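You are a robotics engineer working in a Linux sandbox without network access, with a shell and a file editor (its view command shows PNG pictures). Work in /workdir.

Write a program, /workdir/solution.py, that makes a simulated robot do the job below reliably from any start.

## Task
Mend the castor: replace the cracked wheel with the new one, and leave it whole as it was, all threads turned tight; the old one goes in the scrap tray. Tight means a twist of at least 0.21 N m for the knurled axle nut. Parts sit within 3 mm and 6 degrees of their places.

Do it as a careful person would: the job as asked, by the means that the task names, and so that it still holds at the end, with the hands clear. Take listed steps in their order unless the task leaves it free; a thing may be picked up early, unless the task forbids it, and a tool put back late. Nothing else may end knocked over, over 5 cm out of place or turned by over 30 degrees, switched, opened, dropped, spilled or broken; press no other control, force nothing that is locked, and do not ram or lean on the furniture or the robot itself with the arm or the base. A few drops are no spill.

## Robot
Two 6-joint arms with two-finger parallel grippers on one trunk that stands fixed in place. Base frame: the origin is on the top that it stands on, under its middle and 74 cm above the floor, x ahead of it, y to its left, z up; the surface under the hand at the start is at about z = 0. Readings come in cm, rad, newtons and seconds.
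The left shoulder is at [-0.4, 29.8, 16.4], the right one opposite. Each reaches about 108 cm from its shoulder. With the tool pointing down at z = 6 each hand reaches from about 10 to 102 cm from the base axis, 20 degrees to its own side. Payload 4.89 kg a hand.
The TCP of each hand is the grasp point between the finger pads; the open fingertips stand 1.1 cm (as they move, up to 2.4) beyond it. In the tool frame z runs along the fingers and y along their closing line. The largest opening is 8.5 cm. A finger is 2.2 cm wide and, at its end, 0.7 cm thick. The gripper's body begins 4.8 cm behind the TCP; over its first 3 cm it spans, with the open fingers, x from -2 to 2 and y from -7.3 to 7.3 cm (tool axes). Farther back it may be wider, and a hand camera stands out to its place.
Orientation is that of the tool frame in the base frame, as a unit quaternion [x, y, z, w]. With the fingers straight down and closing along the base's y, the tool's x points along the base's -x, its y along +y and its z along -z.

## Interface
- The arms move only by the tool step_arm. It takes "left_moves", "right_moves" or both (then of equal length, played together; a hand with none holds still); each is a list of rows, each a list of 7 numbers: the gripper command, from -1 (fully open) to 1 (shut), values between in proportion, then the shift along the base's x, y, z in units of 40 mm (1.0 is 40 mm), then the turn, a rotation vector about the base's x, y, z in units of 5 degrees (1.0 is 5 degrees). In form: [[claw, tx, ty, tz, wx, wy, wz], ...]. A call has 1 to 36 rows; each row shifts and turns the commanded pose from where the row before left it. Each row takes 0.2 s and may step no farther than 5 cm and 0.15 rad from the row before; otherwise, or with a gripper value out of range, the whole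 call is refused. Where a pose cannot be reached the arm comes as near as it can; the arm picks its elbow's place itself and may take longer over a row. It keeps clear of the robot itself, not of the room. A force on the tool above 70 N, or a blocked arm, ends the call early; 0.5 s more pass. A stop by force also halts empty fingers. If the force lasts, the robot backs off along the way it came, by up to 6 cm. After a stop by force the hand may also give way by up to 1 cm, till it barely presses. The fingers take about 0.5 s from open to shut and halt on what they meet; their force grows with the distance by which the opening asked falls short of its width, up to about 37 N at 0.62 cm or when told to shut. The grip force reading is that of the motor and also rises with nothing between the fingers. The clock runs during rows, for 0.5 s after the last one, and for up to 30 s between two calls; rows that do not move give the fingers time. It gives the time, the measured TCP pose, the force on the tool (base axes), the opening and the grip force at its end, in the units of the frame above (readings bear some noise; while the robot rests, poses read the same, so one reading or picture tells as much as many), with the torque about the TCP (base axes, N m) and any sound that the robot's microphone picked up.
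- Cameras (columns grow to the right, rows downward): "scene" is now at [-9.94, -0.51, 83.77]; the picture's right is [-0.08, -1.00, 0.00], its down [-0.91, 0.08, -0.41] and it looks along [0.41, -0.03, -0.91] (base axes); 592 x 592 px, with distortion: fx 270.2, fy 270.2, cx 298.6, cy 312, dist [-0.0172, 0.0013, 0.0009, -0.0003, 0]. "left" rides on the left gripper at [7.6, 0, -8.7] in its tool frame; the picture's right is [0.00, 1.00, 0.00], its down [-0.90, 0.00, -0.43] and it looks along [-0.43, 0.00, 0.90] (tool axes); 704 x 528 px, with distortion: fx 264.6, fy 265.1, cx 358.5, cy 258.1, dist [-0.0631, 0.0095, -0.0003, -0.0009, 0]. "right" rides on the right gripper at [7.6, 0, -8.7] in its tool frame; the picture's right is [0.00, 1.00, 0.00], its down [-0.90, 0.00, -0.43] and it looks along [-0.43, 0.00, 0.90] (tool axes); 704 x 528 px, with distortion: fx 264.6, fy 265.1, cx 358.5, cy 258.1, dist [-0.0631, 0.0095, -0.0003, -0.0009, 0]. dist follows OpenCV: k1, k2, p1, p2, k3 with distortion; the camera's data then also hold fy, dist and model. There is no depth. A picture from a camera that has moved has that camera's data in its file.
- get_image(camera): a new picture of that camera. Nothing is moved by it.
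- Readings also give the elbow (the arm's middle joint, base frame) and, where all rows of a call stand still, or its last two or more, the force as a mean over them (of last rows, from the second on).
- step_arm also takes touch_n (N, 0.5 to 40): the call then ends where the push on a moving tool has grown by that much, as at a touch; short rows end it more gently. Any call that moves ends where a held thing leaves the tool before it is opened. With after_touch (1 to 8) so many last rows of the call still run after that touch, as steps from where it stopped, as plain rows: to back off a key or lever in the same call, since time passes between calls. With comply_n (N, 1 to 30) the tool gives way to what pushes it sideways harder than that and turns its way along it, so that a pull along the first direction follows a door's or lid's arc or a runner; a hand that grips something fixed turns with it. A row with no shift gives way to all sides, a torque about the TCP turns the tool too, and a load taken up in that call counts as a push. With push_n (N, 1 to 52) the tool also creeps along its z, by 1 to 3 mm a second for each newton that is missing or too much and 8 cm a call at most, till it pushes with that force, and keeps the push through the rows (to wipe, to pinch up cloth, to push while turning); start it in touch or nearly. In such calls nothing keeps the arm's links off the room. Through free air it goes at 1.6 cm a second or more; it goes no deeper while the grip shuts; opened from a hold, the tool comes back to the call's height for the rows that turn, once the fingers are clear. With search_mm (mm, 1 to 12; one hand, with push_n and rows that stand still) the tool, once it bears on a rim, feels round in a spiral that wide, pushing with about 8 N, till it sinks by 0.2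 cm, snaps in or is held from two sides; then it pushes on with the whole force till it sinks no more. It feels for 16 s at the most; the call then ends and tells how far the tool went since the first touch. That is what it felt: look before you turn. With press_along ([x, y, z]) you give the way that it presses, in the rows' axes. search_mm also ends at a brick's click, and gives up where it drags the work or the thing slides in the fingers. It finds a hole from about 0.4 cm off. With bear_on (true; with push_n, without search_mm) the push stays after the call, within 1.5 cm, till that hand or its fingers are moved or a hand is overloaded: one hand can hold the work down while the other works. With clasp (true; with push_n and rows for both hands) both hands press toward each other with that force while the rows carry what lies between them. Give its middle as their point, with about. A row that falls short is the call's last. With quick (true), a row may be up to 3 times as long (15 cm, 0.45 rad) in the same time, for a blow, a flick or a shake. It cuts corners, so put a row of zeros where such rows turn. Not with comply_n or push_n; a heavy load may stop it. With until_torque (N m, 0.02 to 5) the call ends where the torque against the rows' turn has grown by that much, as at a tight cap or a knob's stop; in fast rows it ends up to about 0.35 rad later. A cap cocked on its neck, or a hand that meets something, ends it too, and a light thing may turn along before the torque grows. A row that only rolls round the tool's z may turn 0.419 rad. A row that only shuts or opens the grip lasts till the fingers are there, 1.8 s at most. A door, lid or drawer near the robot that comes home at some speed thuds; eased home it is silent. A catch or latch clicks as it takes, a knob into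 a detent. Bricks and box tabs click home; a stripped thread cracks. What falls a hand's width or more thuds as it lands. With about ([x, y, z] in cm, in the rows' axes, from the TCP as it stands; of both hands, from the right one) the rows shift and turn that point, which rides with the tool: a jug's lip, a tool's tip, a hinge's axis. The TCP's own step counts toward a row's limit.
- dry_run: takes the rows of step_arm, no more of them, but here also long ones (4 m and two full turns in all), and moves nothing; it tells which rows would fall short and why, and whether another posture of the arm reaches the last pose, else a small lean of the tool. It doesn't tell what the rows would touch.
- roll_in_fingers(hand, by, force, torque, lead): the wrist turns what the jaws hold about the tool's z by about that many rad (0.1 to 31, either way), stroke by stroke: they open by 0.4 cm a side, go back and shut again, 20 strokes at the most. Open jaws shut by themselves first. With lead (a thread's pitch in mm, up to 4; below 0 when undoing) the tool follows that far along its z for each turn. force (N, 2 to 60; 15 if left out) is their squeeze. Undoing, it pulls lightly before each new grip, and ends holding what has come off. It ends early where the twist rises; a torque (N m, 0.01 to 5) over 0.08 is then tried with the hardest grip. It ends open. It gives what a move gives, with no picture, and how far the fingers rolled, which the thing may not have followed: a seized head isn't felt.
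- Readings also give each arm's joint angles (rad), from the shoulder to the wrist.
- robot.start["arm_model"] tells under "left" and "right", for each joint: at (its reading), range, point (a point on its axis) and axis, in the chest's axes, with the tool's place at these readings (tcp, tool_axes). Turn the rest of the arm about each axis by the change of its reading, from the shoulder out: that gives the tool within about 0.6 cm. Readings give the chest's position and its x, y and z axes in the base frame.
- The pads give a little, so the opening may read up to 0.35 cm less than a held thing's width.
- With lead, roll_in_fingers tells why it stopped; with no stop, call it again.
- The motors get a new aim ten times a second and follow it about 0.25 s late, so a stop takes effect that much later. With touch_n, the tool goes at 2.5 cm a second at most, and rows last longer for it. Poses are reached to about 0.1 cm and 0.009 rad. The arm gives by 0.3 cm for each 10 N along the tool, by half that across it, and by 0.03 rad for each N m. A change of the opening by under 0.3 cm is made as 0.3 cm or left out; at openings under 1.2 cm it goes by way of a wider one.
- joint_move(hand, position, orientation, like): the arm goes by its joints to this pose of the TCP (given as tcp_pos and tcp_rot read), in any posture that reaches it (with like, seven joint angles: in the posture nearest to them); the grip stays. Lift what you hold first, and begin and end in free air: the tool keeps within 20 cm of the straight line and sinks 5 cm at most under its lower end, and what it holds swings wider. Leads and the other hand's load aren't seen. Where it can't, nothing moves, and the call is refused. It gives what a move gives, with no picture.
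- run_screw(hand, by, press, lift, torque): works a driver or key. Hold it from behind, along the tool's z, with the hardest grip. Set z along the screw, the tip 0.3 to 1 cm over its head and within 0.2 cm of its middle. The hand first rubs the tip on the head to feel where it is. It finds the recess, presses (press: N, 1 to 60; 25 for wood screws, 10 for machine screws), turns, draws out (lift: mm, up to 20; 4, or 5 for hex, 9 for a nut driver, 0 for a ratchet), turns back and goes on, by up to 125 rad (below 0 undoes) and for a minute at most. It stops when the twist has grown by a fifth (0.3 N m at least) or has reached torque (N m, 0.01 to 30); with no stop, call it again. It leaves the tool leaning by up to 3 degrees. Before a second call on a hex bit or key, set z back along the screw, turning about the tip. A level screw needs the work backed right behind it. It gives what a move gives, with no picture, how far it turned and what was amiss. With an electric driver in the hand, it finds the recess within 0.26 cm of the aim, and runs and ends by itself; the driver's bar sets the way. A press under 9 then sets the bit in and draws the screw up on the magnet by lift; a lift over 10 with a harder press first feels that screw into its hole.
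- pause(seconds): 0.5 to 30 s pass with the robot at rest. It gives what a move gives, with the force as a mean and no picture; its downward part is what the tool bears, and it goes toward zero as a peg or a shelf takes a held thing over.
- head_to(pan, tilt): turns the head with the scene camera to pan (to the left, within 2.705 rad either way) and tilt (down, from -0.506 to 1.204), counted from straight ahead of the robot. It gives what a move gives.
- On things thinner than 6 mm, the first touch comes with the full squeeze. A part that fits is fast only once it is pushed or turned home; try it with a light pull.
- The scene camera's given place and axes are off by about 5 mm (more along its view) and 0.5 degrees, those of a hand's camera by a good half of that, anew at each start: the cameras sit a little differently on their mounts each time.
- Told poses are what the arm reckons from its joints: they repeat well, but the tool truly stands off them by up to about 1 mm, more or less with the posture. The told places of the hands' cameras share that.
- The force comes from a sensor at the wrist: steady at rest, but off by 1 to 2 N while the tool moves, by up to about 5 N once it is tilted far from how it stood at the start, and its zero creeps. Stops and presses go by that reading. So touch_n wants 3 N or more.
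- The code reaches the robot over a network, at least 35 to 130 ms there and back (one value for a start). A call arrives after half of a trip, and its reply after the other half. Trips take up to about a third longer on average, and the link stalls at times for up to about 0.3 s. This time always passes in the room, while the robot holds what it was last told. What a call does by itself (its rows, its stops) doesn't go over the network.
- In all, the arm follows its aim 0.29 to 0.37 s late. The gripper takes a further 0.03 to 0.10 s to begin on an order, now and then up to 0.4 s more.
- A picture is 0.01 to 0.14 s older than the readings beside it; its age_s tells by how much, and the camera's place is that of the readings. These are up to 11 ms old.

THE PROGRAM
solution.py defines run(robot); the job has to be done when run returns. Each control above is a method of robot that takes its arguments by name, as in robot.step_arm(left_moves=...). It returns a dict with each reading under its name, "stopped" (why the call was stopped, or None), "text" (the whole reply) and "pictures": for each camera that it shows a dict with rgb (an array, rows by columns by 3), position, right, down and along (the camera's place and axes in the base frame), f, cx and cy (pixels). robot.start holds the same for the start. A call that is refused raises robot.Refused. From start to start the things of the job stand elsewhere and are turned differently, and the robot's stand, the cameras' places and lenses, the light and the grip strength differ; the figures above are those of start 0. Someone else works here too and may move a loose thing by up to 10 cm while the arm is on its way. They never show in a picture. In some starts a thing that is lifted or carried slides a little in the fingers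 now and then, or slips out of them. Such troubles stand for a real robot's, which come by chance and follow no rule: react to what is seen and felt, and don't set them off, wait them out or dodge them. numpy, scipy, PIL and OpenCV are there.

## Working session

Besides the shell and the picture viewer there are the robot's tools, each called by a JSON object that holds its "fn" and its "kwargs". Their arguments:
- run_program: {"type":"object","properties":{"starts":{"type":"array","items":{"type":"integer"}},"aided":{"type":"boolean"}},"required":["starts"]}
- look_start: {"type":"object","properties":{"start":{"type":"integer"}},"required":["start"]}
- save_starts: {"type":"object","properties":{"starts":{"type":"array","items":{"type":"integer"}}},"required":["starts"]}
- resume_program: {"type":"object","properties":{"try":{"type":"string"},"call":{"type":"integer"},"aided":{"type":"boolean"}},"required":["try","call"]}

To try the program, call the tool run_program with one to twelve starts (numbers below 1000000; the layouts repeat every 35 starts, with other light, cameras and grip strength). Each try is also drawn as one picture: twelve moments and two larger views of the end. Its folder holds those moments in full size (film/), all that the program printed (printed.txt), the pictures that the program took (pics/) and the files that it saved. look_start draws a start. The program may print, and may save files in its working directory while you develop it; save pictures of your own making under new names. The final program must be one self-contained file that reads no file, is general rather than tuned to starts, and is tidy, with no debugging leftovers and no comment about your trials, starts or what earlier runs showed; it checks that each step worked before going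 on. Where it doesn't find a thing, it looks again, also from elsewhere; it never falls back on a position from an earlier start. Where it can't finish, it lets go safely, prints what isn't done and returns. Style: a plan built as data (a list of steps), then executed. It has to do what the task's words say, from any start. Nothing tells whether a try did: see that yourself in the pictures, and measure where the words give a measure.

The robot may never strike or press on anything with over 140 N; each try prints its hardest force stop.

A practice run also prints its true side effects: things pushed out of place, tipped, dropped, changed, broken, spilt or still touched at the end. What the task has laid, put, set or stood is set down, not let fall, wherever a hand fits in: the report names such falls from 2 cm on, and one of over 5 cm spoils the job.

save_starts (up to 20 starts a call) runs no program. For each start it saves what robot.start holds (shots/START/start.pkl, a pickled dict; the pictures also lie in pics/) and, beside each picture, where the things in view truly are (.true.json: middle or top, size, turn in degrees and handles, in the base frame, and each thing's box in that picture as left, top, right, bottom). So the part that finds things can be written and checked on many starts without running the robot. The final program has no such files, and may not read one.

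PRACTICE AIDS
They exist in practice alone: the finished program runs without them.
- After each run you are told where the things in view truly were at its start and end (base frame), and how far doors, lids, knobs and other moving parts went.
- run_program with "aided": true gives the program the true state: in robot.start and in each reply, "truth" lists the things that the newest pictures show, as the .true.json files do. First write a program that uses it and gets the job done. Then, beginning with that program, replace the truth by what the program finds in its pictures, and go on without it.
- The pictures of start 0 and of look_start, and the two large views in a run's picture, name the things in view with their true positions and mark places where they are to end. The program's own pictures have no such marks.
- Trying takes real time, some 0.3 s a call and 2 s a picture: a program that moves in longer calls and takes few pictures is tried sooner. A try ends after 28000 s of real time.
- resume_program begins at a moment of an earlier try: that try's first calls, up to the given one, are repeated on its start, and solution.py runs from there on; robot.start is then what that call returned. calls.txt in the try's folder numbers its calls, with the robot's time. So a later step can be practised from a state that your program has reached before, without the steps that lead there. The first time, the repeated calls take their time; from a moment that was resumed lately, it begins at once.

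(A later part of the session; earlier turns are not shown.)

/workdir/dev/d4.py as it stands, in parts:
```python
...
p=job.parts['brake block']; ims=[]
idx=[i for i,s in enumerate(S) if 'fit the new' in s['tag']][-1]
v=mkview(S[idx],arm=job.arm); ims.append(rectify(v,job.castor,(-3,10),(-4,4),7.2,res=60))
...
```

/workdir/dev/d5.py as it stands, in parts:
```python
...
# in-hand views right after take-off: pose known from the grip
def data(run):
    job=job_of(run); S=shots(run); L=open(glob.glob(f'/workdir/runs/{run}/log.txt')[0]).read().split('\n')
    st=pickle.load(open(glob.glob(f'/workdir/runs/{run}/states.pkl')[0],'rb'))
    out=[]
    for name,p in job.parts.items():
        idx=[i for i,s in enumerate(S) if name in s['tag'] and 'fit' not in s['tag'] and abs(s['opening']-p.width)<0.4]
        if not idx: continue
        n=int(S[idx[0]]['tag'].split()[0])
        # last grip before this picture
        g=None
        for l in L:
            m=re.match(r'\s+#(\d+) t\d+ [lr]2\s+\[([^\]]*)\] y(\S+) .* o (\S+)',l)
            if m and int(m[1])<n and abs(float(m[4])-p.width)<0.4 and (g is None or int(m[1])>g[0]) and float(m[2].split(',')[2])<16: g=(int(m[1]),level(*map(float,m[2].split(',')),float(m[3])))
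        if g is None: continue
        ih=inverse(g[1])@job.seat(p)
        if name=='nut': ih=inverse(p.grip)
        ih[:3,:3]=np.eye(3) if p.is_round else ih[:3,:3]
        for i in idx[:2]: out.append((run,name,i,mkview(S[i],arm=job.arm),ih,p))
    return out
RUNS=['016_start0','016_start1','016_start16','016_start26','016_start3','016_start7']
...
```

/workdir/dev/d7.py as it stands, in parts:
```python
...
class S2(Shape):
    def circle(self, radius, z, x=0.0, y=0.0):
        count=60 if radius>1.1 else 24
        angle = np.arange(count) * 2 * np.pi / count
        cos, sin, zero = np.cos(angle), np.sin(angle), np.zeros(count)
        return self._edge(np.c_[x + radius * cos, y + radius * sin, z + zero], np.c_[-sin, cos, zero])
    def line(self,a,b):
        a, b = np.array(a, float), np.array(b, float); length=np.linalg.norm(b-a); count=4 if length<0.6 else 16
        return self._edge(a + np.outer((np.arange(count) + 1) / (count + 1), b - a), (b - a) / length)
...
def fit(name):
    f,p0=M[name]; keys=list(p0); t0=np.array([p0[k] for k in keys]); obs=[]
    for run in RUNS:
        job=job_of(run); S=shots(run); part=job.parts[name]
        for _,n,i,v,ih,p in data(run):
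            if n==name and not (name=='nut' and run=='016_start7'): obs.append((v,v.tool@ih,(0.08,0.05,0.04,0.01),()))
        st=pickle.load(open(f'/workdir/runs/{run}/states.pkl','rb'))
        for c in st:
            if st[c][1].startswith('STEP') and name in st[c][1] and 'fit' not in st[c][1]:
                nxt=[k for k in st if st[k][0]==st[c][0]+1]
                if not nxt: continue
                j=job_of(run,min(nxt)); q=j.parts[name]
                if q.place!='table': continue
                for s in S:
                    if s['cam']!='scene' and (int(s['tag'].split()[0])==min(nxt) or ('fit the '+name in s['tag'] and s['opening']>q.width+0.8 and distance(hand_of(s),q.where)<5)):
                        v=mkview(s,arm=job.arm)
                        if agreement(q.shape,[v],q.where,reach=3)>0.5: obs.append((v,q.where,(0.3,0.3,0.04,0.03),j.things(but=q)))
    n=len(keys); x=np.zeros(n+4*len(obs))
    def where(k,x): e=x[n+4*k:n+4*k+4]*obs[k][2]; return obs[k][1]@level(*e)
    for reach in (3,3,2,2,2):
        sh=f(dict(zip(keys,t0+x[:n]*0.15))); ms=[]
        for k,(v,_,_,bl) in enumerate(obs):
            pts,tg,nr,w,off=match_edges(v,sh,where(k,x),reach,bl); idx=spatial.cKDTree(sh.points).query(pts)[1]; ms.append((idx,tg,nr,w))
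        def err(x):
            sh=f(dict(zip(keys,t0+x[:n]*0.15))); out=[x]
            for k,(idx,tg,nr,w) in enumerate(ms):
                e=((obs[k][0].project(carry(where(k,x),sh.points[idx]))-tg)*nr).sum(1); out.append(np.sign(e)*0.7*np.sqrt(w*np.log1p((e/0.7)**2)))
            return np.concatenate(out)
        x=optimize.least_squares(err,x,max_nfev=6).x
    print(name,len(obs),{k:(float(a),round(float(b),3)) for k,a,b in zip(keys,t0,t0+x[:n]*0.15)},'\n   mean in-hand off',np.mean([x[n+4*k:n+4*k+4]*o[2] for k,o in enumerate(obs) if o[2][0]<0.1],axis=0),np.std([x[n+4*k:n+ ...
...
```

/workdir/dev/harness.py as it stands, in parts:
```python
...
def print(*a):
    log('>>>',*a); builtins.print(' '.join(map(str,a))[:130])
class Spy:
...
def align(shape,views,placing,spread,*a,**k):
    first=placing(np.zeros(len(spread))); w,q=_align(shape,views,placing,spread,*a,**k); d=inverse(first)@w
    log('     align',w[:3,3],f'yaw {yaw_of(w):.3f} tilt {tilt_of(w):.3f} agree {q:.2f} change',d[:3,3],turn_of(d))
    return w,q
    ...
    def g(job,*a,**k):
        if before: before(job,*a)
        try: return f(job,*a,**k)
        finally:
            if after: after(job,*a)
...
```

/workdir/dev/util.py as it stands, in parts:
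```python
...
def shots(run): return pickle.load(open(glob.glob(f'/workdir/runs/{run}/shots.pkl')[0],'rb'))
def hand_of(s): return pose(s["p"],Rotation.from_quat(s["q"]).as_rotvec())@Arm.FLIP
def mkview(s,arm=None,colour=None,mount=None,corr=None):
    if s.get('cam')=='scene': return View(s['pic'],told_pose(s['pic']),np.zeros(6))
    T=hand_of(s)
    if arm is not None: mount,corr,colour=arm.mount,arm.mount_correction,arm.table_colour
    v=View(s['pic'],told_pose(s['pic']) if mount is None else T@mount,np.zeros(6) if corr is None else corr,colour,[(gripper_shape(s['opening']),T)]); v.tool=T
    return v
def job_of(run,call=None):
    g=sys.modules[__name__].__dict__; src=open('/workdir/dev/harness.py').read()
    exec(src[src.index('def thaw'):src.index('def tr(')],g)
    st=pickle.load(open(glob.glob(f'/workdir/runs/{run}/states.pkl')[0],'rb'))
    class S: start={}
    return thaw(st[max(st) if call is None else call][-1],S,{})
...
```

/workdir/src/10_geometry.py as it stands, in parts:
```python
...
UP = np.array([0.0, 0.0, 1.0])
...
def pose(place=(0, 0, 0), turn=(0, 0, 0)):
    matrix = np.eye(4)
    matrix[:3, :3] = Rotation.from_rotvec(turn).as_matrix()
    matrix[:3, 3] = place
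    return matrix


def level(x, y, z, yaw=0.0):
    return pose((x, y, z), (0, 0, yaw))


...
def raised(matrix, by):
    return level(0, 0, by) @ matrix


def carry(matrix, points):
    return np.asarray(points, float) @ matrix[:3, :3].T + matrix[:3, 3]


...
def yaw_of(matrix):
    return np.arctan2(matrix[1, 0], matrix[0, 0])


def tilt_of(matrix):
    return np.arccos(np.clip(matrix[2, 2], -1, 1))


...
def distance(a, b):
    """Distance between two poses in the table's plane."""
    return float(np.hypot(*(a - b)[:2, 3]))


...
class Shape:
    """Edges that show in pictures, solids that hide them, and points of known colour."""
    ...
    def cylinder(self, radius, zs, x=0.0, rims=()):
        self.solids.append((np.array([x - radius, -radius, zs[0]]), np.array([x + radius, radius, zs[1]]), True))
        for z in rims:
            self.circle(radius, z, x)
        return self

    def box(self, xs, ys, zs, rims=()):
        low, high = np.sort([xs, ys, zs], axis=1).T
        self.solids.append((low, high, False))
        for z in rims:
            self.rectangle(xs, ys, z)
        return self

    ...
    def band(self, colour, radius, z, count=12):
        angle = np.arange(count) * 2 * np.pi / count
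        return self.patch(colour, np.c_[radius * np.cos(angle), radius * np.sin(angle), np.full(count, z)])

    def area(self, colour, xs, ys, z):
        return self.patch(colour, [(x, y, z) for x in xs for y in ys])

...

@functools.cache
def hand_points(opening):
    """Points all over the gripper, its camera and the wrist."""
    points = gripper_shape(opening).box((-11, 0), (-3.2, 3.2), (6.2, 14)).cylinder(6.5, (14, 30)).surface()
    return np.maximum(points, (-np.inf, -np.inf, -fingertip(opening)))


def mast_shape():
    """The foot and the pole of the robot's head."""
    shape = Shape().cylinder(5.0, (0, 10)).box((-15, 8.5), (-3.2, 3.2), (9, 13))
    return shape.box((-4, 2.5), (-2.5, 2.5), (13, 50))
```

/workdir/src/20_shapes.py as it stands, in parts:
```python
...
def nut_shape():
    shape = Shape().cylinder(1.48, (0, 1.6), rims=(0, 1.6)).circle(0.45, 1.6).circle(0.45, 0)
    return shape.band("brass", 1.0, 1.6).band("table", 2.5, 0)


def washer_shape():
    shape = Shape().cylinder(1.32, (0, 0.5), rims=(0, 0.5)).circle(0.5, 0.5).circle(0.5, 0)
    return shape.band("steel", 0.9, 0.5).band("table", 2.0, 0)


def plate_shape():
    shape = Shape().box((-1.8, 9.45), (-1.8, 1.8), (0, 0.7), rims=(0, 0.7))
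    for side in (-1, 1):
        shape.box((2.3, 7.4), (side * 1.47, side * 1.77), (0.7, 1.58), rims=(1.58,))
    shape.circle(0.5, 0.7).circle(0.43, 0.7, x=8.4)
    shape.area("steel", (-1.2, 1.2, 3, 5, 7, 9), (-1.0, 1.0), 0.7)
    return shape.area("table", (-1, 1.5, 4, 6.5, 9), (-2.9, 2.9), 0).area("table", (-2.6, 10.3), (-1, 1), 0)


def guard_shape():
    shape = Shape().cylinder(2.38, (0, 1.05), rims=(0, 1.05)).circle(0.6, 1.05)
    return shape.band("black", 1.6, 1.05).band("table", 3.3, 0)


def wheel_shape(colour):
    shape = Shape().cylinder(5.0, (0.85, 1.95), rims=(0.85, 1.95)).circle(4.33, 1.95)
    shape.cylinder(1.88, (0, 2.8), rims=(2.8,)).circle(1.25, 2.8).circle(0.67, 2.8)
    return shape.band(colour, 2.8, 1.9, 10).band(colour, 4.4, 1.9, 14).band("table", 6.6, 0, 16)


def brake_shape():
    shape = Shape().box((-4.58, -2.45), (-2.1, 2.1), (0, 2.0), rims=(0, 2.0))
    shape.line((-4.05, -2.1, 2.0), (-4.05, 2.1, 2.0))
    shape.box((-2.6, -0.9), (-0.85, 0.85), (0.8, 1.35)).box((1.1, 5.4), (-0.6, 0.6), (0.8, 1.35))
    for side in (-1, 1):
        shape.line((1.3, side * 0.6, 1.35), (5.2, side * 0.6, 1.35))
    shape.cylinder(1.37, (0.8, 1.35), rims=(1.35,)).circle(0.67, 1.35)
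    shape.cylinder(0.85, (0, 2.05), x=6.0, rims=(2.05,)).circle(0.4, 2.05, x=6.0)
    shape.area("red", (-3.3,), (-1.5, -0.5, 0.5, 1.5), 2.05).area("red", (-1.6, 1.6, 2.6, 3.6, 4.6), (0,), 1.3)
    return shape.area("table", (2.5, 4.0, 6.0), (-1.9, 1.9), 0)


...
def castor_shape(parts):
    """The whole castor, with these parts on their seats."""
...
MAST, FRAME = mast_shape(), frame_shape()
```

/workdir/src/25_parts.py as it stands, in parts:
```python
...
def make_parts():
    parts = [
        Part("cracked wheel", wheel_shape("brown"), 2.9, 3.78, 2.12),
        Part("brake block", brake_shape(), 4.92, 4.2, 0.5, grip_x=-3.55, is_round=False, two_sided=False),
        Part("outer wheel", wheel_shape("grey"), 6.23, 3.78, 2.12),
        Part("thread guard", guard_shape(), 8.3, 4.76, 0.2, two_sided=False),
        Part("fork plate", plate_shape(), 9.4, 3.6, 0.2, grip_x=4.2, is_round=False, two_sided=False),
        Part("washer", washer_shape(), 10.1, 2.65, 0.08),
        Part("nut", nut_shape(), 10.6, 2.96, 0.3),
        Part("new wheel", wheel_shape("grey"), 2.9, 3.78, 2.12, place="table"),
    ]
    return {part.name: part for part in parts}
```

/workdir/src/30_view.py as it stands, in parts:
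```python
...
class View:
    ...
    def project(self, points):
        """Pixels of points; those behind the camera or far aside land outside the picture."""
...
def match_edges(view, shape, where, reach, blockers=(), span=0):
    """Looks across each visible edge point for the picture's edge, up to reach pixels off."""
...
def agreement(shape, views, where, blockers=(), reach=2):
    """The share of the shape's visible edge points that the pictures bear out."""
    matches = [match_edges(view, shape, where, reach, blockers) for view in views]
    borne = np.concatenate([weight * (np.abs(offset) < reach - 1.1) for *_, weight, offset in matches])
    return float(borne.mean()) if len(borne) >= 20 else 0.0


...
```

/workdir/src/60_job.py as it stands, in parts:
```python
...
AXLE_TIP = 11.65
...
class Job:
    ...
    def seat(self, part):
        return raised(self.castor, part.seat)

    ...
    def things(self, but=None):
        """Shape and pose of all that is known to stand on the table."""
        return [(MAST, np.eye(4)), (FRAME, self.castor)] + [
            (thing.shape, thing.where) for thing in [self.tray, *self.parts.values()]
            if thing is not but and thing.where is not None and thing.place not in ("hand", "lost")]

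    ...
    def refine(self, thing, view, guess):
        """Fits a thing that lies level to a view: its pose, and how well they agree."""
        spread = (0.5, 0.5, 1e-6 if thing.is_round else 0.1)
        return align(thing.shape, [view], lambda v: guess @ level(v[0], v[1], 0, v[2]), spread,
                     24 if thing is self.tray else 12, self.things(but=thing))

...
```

```bash
cd /workdir && python3 - <<'EOF'
s=open('src/20_shapes.py').read()
s=s.replace('''Shape().cylinder(1.48, (0, 1.6), rims=(0, 1.6)).circle(0.45, 1.6).circle(0.45, 0)''','''Shape().cylinder(1.48, (0, 1.6), rims=(0.15, 1.6)).circle(0.46, 1.6).circle(0.46, 0)''')
s=s.replace('''Shape().cylinder(1.32, (0, 0.5), rims=(0, 0.5))''','''Shape().cylinder(1.3, (0, 0.5), rims=(0, 0.5))''')
s=s.replace('''Shape().box((-1.8, 9.45), (-1.8, 1.8), (0, 0.7), rims=(0, 0.7))''','''Shape().box((-1.76, 9.46), (-1.76, 1.76), (0, 0.8), rims=(0, 0.8))''')
s=s.replace('''shape.box((2.3, 7.4), (side * 1.47, side * 1.77), (0.7, 1.58), rims=(1.58,))''','''shape.box((2.34, 7.3), (side * 1.44, side * 1.76), (0.8, 1.52), rims=(1.52,))''')
s=s.replace('''shape.circle(0.5, 0.7).circle(0.43, 0.7, x=8.4)''','''shape.circle(0.45, 0.8).circle(0.36, 0.8, x=8.38)''')
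s=s.replace('''(-1.0, 1.0), 0.7)''','''(-1.0, 1.0), 0.8)''')
s=s.replace('''Shape().cylinder(2.38, (0, 1.05), rims=(0, 1.05)).circle(0.6, 1.05)
    return shape.band("black", 1.6, 1.05)''','''Shape().cylinder(2.4, (0, 0.93), rims=(0, 0.93)).circle(0.59, 0.93)
    return shape.band("black", 1.6, 0.93)''')
s=s.replace('''Shape().cylinder(5.0, (0.85, 1.95), rims=(0.85, 1.95)).circle(4.33, 1.95)
    shape.cylinder(1.88, (0, 2.8), rims=(2.8,)).circle(1.25, 2.8).circle(0.67, 2.8)''','''Shape().cylinder(4.99, (0.93, 1.88), rims=(0.93, 1.88)).circle(4.33, 1.88)
    shape.cylinder(1.9, (0, 2.8), rims=(2.8,)).circle(1.26, 2.8).circle(0.6, 2.8)''')
s=s.replace('''Shape().box((-4.58, -2.45), (-2.1, 2.1), (0, 2.0), rims=(0, 2.0))
    shape.line((-4.05, -2.1, 2.0), (-4.05, 2.1, 2.0))''','''Shape().box((-4.59, -2.28), (-2.1, 2.1), (0.29, 1.88), rims=(0.29, 1.88))
    shape.line((-3.91, -2.1, 1.88), (-3.91, 2.1, 1.88))''')
s=s.replace('(0.8, 1.35)','(0.8, 1.31)').replace('0.6, 1.35)','0.6, 1.31)').replace('shape.cylinder(1.37, (0.8, 1.31), rims=(1.35,)).circle(0.67, 1.35)','shape.cylinder(1.4, (0.8, 1.31), rims=(1.31,)).circle(0.58, 1.31)')
s=s.replace('''shape.cylinder(0.85, (0, 2.05), x=6.0, rims=(2.05,)).circle(0.4, 2.05, x=6.0)''','''shape.cylinder(0.82, (0, 2.04), x=6.02, rims=(2.04,)).circle(0.3, 2.04, x=6.02)''')
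s=s.replace('(-1.5, -0.5, 0.5, 1.5), 2.05)','(-1.5, -0.5, 0.5, 1.5), 1.9)').replace('shape.area("red", (-3.3,)','shape.area("red", (-3.1,)')
open('src/20_shapes.py','w').write(s)
s=open('src/25_parts.py').read()
s=s.replace('plate_shape(), 9.4,','plate_shape(), 9.35,').replace('washer_shape(), 10.1,','washer_shape(), 10.15,').replace('nut_shape(), 10.6,','nut_shape(), 10.65,')
open('src/25_parts.py','w').write(s)
# dev: recalibrate with the present shapes
s=open('dev/d5.py').read()
s=s.replace("def data(run):\n    job=job_of(run);","""@functools.cache
def recal(run):
    job=job_of(run); S=shots(run); a=job.arm; old=job.castor
    views=[mkview(s,arm=a) for s in S if 'measure the castor' in s['tag']][:4]; mount=a.mount_correction; m0=mount.copy()
    rough=raised(old,AXLE_TIP)
    def placing(values):
        mount[:] = values[:6]
        return rough @ pose((*values[6:8], 0), values[8:]) @ level(0, 0, -AXLE_TIP)
    whole=castor_shape([p for p in make_parts().values() if p.place=='axle'])
    fitted, share = align(whole, views, placing,[0.3] * 3 + [0.008] * 3 + [0.5, 0.5, 0.004, 0.004, 0.05], span=18)
    job.castor=level(*carry(fitted, AXLE_TIP * UP)[:2], 0, yaw_of(fitted))
    print(run,f'{share:.2f}',old[:2,3],job.castor[:2,3],f'{yaw_of(old):.3f} {yaw_of(fitted):.3f} tilt {tilt_of(fitted):.4f}',m0,mount)
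    return job
def data(run):
    job=recal(run);""")
open('dev/d5.py','w').write(s)
EOF
cd dev && python3 d5.py | awk 'NR<=6 || NR%2==1' | cut -c1-200
```

```text
016_start0 0.67 [ 28.188 -15.558] [ 28.171 -15.572] 0.780 0.780 tilt 0.0032 [-0.287 -0.162 -0.081 -0.003  0.002  0.003] [-0.262 -0.111  0.006  0.     0.     0.002]
016_start1 0.66 [ 28.277 -15.559] [ 28.266 -15.573] 0.785 0.786 tilt 0.0018 [-0.177  0.246 -0.704 -0.002  0.001  0.002] [-0.152  0.305 -0.598  0.002 -0.     0.001]
016_start16 0.67 [ 24.768 -12.052] [ 24.758 -12.069] 0.780 0.780 tilt 0.0012 [ 0.143  0.016 -0.504 -0.005  0.    -0.001] [ 0.153  0.099 -0.409 -0.    -0.    -0.001]
016_start26 0.65 [26.854 14.143] [26.84  14.157] -0.784 -0.785 tilt 0.0016 [-0.114 -0.072  0.196  0.002  0.001  0.001] [-0.105 -0.038  0.268  0.004  0.001  0.001]
016_start3 0.62 [ 28.249 -15.56 ] [ 28.232 -15.573] 0.788 0.789 tilt 0.0032 [-0.05  -0.148 -0.103 -0.006 -0.002 -0.001] [-0.059 -0.099 -0.023 -0.003 -0.002 -0.001]
016_start7 0.64 [26.896 14.168] [26.885 14.184] -0.782 -0.782 tilt 0.0030 [ 0.044 -0.141  0.131  0.001  0.    -0.   ] [ 0.054 -0.11   0.209  0.004 -0.    -0.001]
brake block   016_start0   32 [-0.036  0.052 -0.135] A 0.80 [ 0.025 -0.032] 0.005  free 0.81 [ 0.016 -0.034 -0.012] [-0.004  0.005  0.002]
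brake block   016_start1   51 [-0.034  0.03  -0.055] A 0.77 [-0.004 -0.016] 0.005  free 0.77 [ 0.063 -0.016 -0.097] [-0.004  0.     0.004]
brake block   016_start16  29 [-0.008 -0.017 -0.085] A 0.71 [-0.007  0.01 ] -0.011  free 0.71 [ 0.015  0.008 -0.044] [ 0.008  0.003 -0.006]
brake block   016_start26  29 [ 0.01   0.042 -0.105] A 0.77 [-0.018 -0.037] 0.011  free 0.77 [-0.004 -0.037 -0.025] [0.001 0.001 0.012]
brake block   016_start3   29 [-0.022  0.033 -0.105] A 0.76 [-0.003  0.006] -0.001  free 0.78 [ 0.041  0.004 -0.075] [0.002 0.003 0.001]
brake block   016_start7   31 [-0.021  0.008 -0.145] A 0.74 [-0.012 -0.014] -0.003  free 0.76 [ 0.057 -0.009 -0.105] [ 0.     0.003 -0.003]
cracked wheel 016_start0   36 [ 0.028 -0.002 -0.012] A 0.38 [-0.057  0.071] -0.000  free 0.77 [ 0.029 -0.002 -0.245] [-0.005 -0.    -0.   ]
cracked wheel 016_start16  33 [-0.029 -0.012  0.028] A 0.55 [ 0.012 -0.001] -0.000  free 0.75 [ 0.045  0.007 -0.142] [0.    0.001 0.   ]
cracked wheel 016_start26  33 [-0.004  0.019 -0.002] A 0.54 [ 0.018 -0.011] -0.000  free 0.73 [ 0.051 -0.023 -0.113] [-0.004  0.002  0.   ]
cracked wheel 016_start3   33 [-0.043 -0.004  0.018] A 0.51 [ 0.009 -0.001] 0.000  free 0.71 [ 0.049  0.002 -0.128] [0.001 0.002 0.   ]
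cracked wheel 016_start7   35 [-0.056  0.021  0.038] A 0.31 [-0.078 -0.017] 0.000  free 0.71 [ 0.065 -0.009 -0.203] [ 0.001 -0.    -0.   ]
fork plate    016_start0   20 [-0.086 -0.014 -0.045] A 0.71 [-0.025  0.049] -0.000  free 0.84 [-0.006  0.053 -0.08 ] [-0.001  0.001 -0.001]
fork plate    016_start1   17 [-0.005  0.025 -0.055] A 0.73 [ 0.033 -0.016] 0.002  free 0.77 [ 0.066 -0.005 -0.119] [-0.001 -0.005  0.001]
fork plate    016_start16  17 [-0.05   0.04   0.015] A 0.74 [ 0.004 -0.029] 0.000  free 0.85 [ 0.032 -0.028 -0.102] [ 0.004 -0.003  0.002]
fork plate    016_start26  17 [-0.075  0.052 -0.045] A 0.74 [ 0.043 -0.048] 0.005  free 0.77 [ 0.066 -0.054 -0.073] [-0.008 -0.004  0.005]
fork plate    016_start3   17 [-0.057 -0.023 -0.045] A 0.63 [ 0.056 -0.012] -0.003  free 0.82 [ 0.077 -0.008 -0.072] [ 0.003  0.009 -0.002]
fork plate    016_start7   17 [-0.049 -0.016 -0.115] A 0.73 [0.045 0.009] -0.002  free 0.79 [ 0.06   0.    -0.066] [-0.007  0.002 -0.001]
nut           016_start0   12 [0. 0. 0.] A 0.76 [0.032 0.008] 0.000  free 0.77 [0.019 0.008 0.018] [ 0.     0.001 -0.   ]
nut           016_start1    9 [0. 0. 0.] A 0.83 [-0.06   0.008] 0.000  free 0.84 [-0.063  0.008  0.007] [ 0.    -0.002 -0.   ]
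nut           016_start16   9 [0. 0. 0.] A 0.79 [ 0.066 -0.006] -0.000  free 0.78 [-0.027 -0.007  0.134] [0.003 0.001 0.   ]
nut           016_start26   9 [0. 0. 0.] A 0.71 [0.032 0.008] 0.000  free 0.72 [-0.056  0.008  0.145] [-0.004  0.001 -0.   ]
nut           016_start3    9 [0. 0. 0.] A 0.76 [-0.023 -0.007] -0.000  free 0.78 [-0.008 -0.006 -0.016] [ 0.001 -0.005  0.   ]
nut           016_start7    9 [0. 0. 0.] A 0.70 [-0.047  0.006] 0.000  free 0.72 [-0.015  0.011 -0.054] [ 0.001  0.017 -0.   ]
outer wheel   016_start0   28 [-0.057 -0.03  -0.002] A 0.60 [0.005 0.04 ] 0.000  free 0.73 [ 0.025  0.036 -0.077] [-0.002  0.003  0.   ]
outer wheel   016_start1   47 [ 0.044 -0.021  0.028] A 0.57 [0.008 0.034] -0.000  free 0.67 [ 0.012  0.028 -0.079] [-0.001  0.007  0.   ]
outer wheel   016_start16  25 [ 0.028 -0.012 -0.052] A 0.71 [ 0.019 -0.   ] -0.000  free 0.74 [ 0.051 -0.002 -0.064] [-0.002 -0.003  0.   ]
outer wheel   016_start26  25 [-0.047 -0.037  0.018] A 0.71 [0.048 0.043] -0.000  free 0.68 [ 0.069  0.049 -0.039] [ 0.004 -0.005 -0.   ]
outer wheel   016_start3   25 [-0.029 -0.018 -0.012] A 0.59 [0.026 0.012] 0.000  free 0.68 [ 0.054  0.018 -0.08 ] [ 0.005 -0.001 -0.   ]
outer wheel   016_start7   25 [-0.028  0.02  -0.012] A 0.70 [ 0.007 -0.011] 0.000  free 0.72 [ 0.019 -0.011 -0.044] [0.    0.001 0.   ]
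thread guard  016_start0   24 [ 0.021 -0.037  0.013] A 0.76 [0.034 0.054] 0.000  free 0.83 [ 0.092  0.063 -0.102] [ 0.005  0.002 -0.   ]
thread guard  016_start1   43 [-0.062  0.    -0.087] A 0.77 [0.092 0.021] -0.000  free 0.80 [ 0.153  0.016 -0.102] [-0.005 -0.003  0.   ]
thread guard  016_start16  21 [-0.036  0.009 -0.017] A 0.74 [ 0.044 -0.006] 0.000  free 0.80 [ 0.102 -0.017 -0.1  ] [-0.002  0.007 -0.   ]
thread guard  016_start26  21 [-0.033 -0.009 -0.047] A 0.77 [0.072 0.018] -0.000  free 0.80 [ 0.142  0.016 -0.118] [-0.001 -0.    -0.   ]
thread guard  016_start3   21 [-0.015 -0.018 -0.027] A 0.51 [0.033 0.016] -0.000  free 0.83 [ 0.145  0.015 -0.212] [-0.    -0.001  0.   ]
thread guard  016_start7   21 [ 0.008 -0.015  0.003] A 0.50 [0.045 0.026] 0.000  free 0.79 [ 0.128  0.029 -0.168] [ 0.002  0.003 -0.   ]
washer        016_start0   16 [-0.033 -0.036  0.127] A 0.72 [-0.034  0.046] -0.000  free 0.72 [-0.014  0.047 -0.026] [ 0.001 -0.008  0.   ]
washer        016_start1   13 [-0.007 -0.083  0.037] A 0.76 [-0.024  0.1  ] -0.000  free 0.76 [-0.016  0.099 -0.01 ] [-0.003 -0.004 -0.   ]
washer        016_start16  13 [-0.009 -0.008 -0.013] A 0.76 [-0.011  0.008] 0.000  free 0.77 [-0.035  0.006  0.035] [-0.003  0.002 -0.   ]
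washer        016_start26  13 [-0.009  0.047  0.087] A 0.89 [-0.031 -0.049] 0.000  free 0.91 [-0.058 -0.046  0.045] [ 0.003 -0.009 -0.   ]
washer        016_start3   13 [-0.017 -0.022  0.107] A 0.75 [-0.052  0.02 ] 0.000  free 0.76 [-0.055  0.02   0.007] [ 0.001 -0.005  0.   ]
washer        016_start7   13 [-0.057  0.021  0.077] A 0.94 [-0.055 -0.015] -0.000  free 0.92 [-0.073 -0.015  0.038] [-0.   -0.01  0.  ]
```

```bash
cd /workdir/dev && cat > d8.py <<'EOF'
src=open('d7.py').read(); exec(src[:src.index('M={')])
from scipy.sparse import lil_matrix
def frame(p):
    s=S2().box((p['x0'],p['x1']),(-p['w'],p['w']),(0,p['z1']),rims=(0,p['z1']))
    s.box((p['p0'],p['p1']),(-p['pw'],p['pw']),(0.7,p['pz']),rims=(p['pz'],)); s.solids+=FRAME.solids[2:]; return s
M={'brake block':(brake,dict(x0=-4.59,x1=-2.28,w=2.1,z0=0.29,z1=1.88,xl=-3.91,tw=0.6,tz=1.31,rr=1.4,rh=0.58,br=0.82,bz=2.04,bx=6.02,bh=0.3,seat=4.92)),
   'fork plate':(plate,dict(x0=-1.76,x1=9.46,w=1.76,z0=0,z1=0.8,r0=2.34,r1=7.3,ri=1.44,ro=1.76,rz=1.52,rh=0.45,ph=0.36,px=8.38,seat=9.35)),
   'thread guard':(guard,dict(r=2.4,z0=0,z1=0.93,rh=0.59,seat=8.3)),'nut':(ring,dict(r=1.48,z0=0.15,z1=1.6,rh=0.46,seat=10.65)),'washer':(ring,dict(r=1.3,z0=0,z1=0.5,rh=0.5,seat=10.15)),
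   'outer wheel':(wheel,dict(r=4.99,z0=0.93,z1=1.88,ri=4.33,hr=1.9,hz=2.8,br=1.26,rh=0.6,seat=6.23)),
   'cracked wheel':(wheel,dict(r=4.99,z0=0.93,z1=1.88,ri=4.33,hr=1.9,hz=2.8,br=1.26,rh=0.6,seat=2.9)),
   'frame':(frame,dict(x0=-4,x1=16.4,w=4.5,z1=0.7,p0=7.4,p1=9.4,pw=1.7,pz=9.35,seat=0))}
x0=[];sd=[]
def new(v,s): i=len(x0); x0.extend(v); sd.extend(np.broadcast_to(s,len(v))); return np.arange(i,len(x0))
SI={n:new(list(p.values()),[0.04 if k=='seat' else 0.15 for k in p]) for n,(f,p) in M.items()}
sd[SI['frame'][-1]]=1e-4
obs=[]; MI={}
P0=make_parts()
for run in RUNS:
    job=recal(run); S=shots(run); a=job.arm
    mi=MI[run]=new(a.mount_correction,[0.4]*3+[0.008]*3); ci=new([0]*6,[0.2,0.2,0.03,0.003,0.003,0.02])
    for s in [s for s in S if 'measure the castor' in s['tag']][:4]:
        v=mkview(s,arm=a)
        for n in M:
            obs.append(dict(v=v,n=n,mi=mi,pi=ci,base=job.castor,kind='castor',bl=[(FRAME,job.castor)]*(n!='frame')+[(p.shape,job.seat(p)) for k,p in P0.items() if k not in (n,'new wheel')]))
    for _,n,i,v,ih,p in data(run):
        if n!='nut': obs.append(dict(v=v,n=n,mi=mi,pi=new([0]*6,[0.06,0.05,0.03,0.003,0.003,0.01]),base=v.tool@ih@level(0,0,-p.seat),kind='hand',bl=[]))
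        else: obs.append(dict(v=v,n=n,mi=mi,pi=new([0]*6,[0.06,0.05,0.2,0.003,0.003,0.01]),base=v.tool@ih,kind='nut',bl=[]))
    st=pickle.load(open(f'/workdir/runs/{run}/states.pkl','rb'))
    for name in list(M)[:-2]:
        for c in st:
            if st[c][1].startswith('STEP') and name in st[c][1] and 'fit' not in st[c][1]:
                nxt=[k for k in st if st[k][0]==st[c][0]+1]
                if not nxt: continue
                j=job_of(run,min(nxt)); q=j.parts[name]
                if q.place!='table': continue
                pi=new([0]*6,[0.3,0.3,0.03,0.002,0.002,0.03])
                for s in S:
                    if s['cam']!='scene' and (int(s['tag'].split()[0])==min(nxt) or ('fit the '+name in s['tag'] and s['opening']>q.width+0.8 and distance(hand_of(s),q.where)<5)):
                        v=mkview(s,arm=a)
                        if agreement(q.shape,[v],q.where,reach=3)>0.5: obs.append(dict(v=v,n=name,mi=mi,pi=pi,base=q.where,kind='table',bl=j.things(but=q)))
    # new wheel
    j=job_of(run); idx=[s for s in S if 'fit the new' in s['tag'] and s['opening']>5]
    st11=[c for c in st if st[c][1].startswith('STEP 11')]
    if st11 and len(idx)>=3:
        q=job_of(run,st11[0]).parts['new wheel']; pi=new([0]*6,[0.5,0.5,0.03,0.002,0.002,0.03])
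        v=mkview(idx[1],arm=a); w,_=j.refine(q,v,q.where)
        for s in idx[:2]: obs.append(dict(v=mkview(s,arm=a),n='outer wheel',mi=mi,pi=pi,base=w,kind='table',bl=[]))
x0=np.array(x0,float); sd=np.array(sd,float); print(len(x0),len(obs))
def shapes(x): return {n:(f(dict(zip(p,x[SI[n]]))),x[SI[n]][-1]) for n,(f,p) in M.items()}
def place(o,x,sh):
    o['v'].correction=x[o['mi']]; e=x[o['pi']]; seat=sh[o['n']][1]
    if o['kind']=='castor': return o['base']@level(0,0,10)@pose(e[:3],e[3:])@level(0,0,seat-10)
    return o['base']@level(0,0,seat*(o['kind']=='hand'))@pose(e[:3],e[3:])
x=x0.copy()
for reach in (3,2,2,2,2):
    sh=shapes(x); ms=[]
    for o in obs:
        pts,tg,nr,w,off=match_edges(o['v'],sh[o['n']][0],place(o,x,sh),reach,o['bl']); ms.append((spatial.cKDTree(sh[o['n']][0].points).query(pts)[1] if len(pts) else np.zeros(0,int),tg,nr,w))
    def res(o,m,x,sh):
        wh=place(o,x,sh); e=((o['v'].project(carry(wh,sh[o['n']][0].points[m[0]]))-m[1])*m[2]).sum(1); return e
    for it in range(3):
        sh=shapes(x); H=np.diag(1/sd**2); g=(x-x0)/sd**2; tot=0
        shp={}
        for n in M:
            for i in SI[n]:
                y=x.copy(); y[i]+=1e-4; shp[i]=dict(sh); shp[i][n]=(M[n][0](dict(zip(M[n][1],y[SI[n]]))),y[SI[n]][-1])
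        for o,m in zip(obs,ms):
            if not len(m[0]): continue
            e=res(o,m,x,sh); ids=np.r_[SI[o['n']],o['mi'],o['pi']]; J=[]
            for i in ids:
                y=x.copy(); y[i]+=1e-4; J.append((res(o,m,y,shp.get(i,sh))-e)/1e-4)
            J=np.array(J); w=m[3]/(1+(e/0.7)**2); H[np.ix_(ids,ids)]+=(J*w)@J.T; g[ids]+=(J*w)@e; tot+=(m[3]*np.log1p((e/0.7)**2)).sum()
        x=x-np.linalg.solve(H,g)
    print(reach,tot,flush=True)
C=np.sqrt(np.diag(np.linalg.inv(H)))
for n,(f,p) in M.items(): print(n,' '.join(f'{k}={x[i]:.3f}({p[k]})' for k,i in zip(p,SI[n])))
for r in RUNS: print(r,x[MI[r]],x0[MI[r]],x[MI[r]+6],C[MI[r]][:3])
for n in list(M)[:-1]:
    E=np.array([x[o['pi']] for o in obs if o['n']==n and o['kind'] in('hand','nut')]); print(n,E.mean(0),E.std(0))
EOF
timeout 560 python3 d8.py 2>&1 | cut -c1-330
```

```text
016_start0 0.67 [ 28.188 -15.558] [ 28.171 -15.572] 0.780 0.780 tilt 0.0032 [-0.287 -0.162 -0.081 -0.003  0.002  0.003] [-0.262 -0.111  0.006  0.     0.     0.002]
016_start1 0.66 [ 28.277 -15.559] [ 28.266 -15.573] 0.785 0.786 tilt 0.0018 [-0.177  0.246 -0.704 -0.002  0.001  0.002] [-0.152  0.305 -0.598  0.002 -0.     0.001]
016_start16 0.67 [ 24.768 -12.052] [ 24.758 -12.069] 0.780 0.780 tilt 0.0012 [ 0.143  0.016 -0.504 -0.005  0.    -0.001] [ 0.153  0.099 -0.409 -0.    -0.    -0.001]
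016_start26 0.65 [26.854 14.143] [26.84  14.157] -0.784 -0.785 tilt 0.0016 [-0.114 -0.072  0.196  0.002  0.001  0.001] [-0.105 -0.038  0.268  0.004  0.001  0.001]
016_start3 0.62 [ 28.249 -15.56 ] [ 28.232 -15.573] 0.788 0.789 tilt 0.0032 [-0.05  -0.148 -0.103 -0.006 -0.002 -0.001] [-0.059 -0.099 -0.023 -0.003 -0.002 -0.001]
016_start7 0.64 [26.896 14.168] [26.885 14.184] -0.782 -0.782 tilt 0.0030 [ 0.044 -0.141  0.131  0.001  0.    -0.   ] [ 0.054 -0.11   0.209  0.004 -0.    -0.001]
857 317
3 12158.556786599747
2 10370.19539726484
2 10273.075666748528
2 10218.63031416691
2 10213.940853028544
brake block x0=-4.592(-4.59) x1=-2.293(-2.28) w=2.096(2.1) z0=0.284(0.29) z1=1.874(1.88) xl=-3.915(-3.91) tw=0.603(0.6) tz=1.271(1.31) rr=1.404(1.4) rh=0.573(0.58) br=0.819(0.82) bz=2.008(2.04) bx=6.024(6.02) bh=0.280(0.3) seat=4.951(4.92)
fork plate x0=-1.785(-1.76) x1=9.495(9.46) w=1.790(1.76) z0=0.357(0) z1=0.627(0.8) r0=2.298(2.34) r1=7.286(7.3) ri=1.465(1.44) ro=1.748(1.76) rz=1.454(1.52) rh=0.455(0.45) ph=0.407(0.36) px=8.405(8.38) seat=9.404(9.35)
thread guard r=2.387(2.4) z0=0.113(0) z1=1.027(0.93) rh=0.581(0.59) seat=8.215(8.3)
nut r=1.489(1.48) z0=-0.012(0.15) z1=1.485(1.6) rh=0.461(0.46) seat=10.644(10.65)
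washer r=1.300(1.3) z0=-0.099(0) z1=0.436(0.5) rh=0.506(0.5) seat=10.188(10.15)
outer wheel r=4.997(4.99) z0=1.037(0.93) z1=1.833(1.88) ri=4.352(4.33) hr=1.891(1.9) hz=2.741(2.8) br=1.267(1.26) rh=0.568(0.6) seat=6.264(6.23)
cracked wheel r=5.031(4.99) z0=0.942(0.93) z1=1.714(1.88) ri=4.362(4.33) hr=1.923(1.9) hz=2.688(2.8) br=1.268(1.26) rh=0.677(0.6) seat=2.881(2.9)
frame x0=-4.045(-4) x1=16.559(16.4) w=4.538(4.5) z1=0.500(0.7) p0=7.400(7.4) p1=9.400(9.4) pw=1.700(1.7) pz=9.350(9.35) seat=0.000(0)
016_start0 [-0.298 -0.121 -0.066  0.     0.002 -0.   ] [-0.262 -0.111  0.006  0.     0.     0.002] [0.01  0.003 0.023 0.003 0.001 0.003] [0.031 0.023 0.037]
016_start1 [-0.157  0.278 -0.667  0.001 -0.     0.002] [-0.152  0.305 -0.598  0.002 -0.     0.001] [ 0.01   0.003  0.006  0.    -0.001 -0.001] [0.033 0.024 0.038]
016_start16 [ 0.175  0.067 -0.471 -0.001 -0.001 -0.001] [ 0.153  0.099 -0.409 -0.    -0.    -0.001] [0.012 0.005 0.011 0.    0.001 0.   ] [0.032 0.023 0.037]
016_start26 [-0.078 -0.049  0.229  0.005 -0.001  0.005] [-0.105 -0.038  0.268  0.004  0.001  0.001] [ 0.014 -0.002  0.001  0.     0.    -0.004] [0.031 0.022 0.037]
016_start3 [-0.059 -0.142 -0.096 -0.005 -0.002 -0.001] [-0.059 -0.099 -0.023 -0.003 -0.002 -0.001] [ 0.018  0.002  0.03   0.001 -0.    -0.001] [0.03  0.02  0.036]
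016_start7 [ 0.008 -0.135  0.131  0.003  0.002 -0.001] [ 0.054 -0.11   0.209  0.004 -0.    -0.001] [ 0.015 -0.007  0.028 -0.001 -0.     0.001] [0.029 0.02  0.036]
brake block [-0.014 -0.018  0.002  0.    -0.     0.001] [0.014 0.017 0.011 0.    0.001 0.004]
fork plate [ 0.036 -0.008  0.005 -0.    -0.001  0.   ] [0.027 0.022 0.01  0.    0.001 0.001]
thread guard [ 0.028  0.015 -0.009 -0.     0.     0.   ] [0.02  0.016 0.022 0.    0.001 0.   ]
nut [ 0.014  0.     0.081  0.    -0.001 -0.   ] [0.025 0.003 0.101 0.    0.001 0.   ]
washer [-0.01   0.014  0.003 -0.    -0.    -0.   ] [0.014 0.042 0.005 0.    0.001 0.   ]
outer wheel [ 0.003  0.013 -0.006  0.    -0.     0.   ] [0.014 0.02  0.014 0.    0.001 0.   ]
cracked wheel [ 0.053 -0.004  0.001 -0.     0.    -0.   ] [0.017 0.014 0.029 0.001 0.001 0.   ]
```

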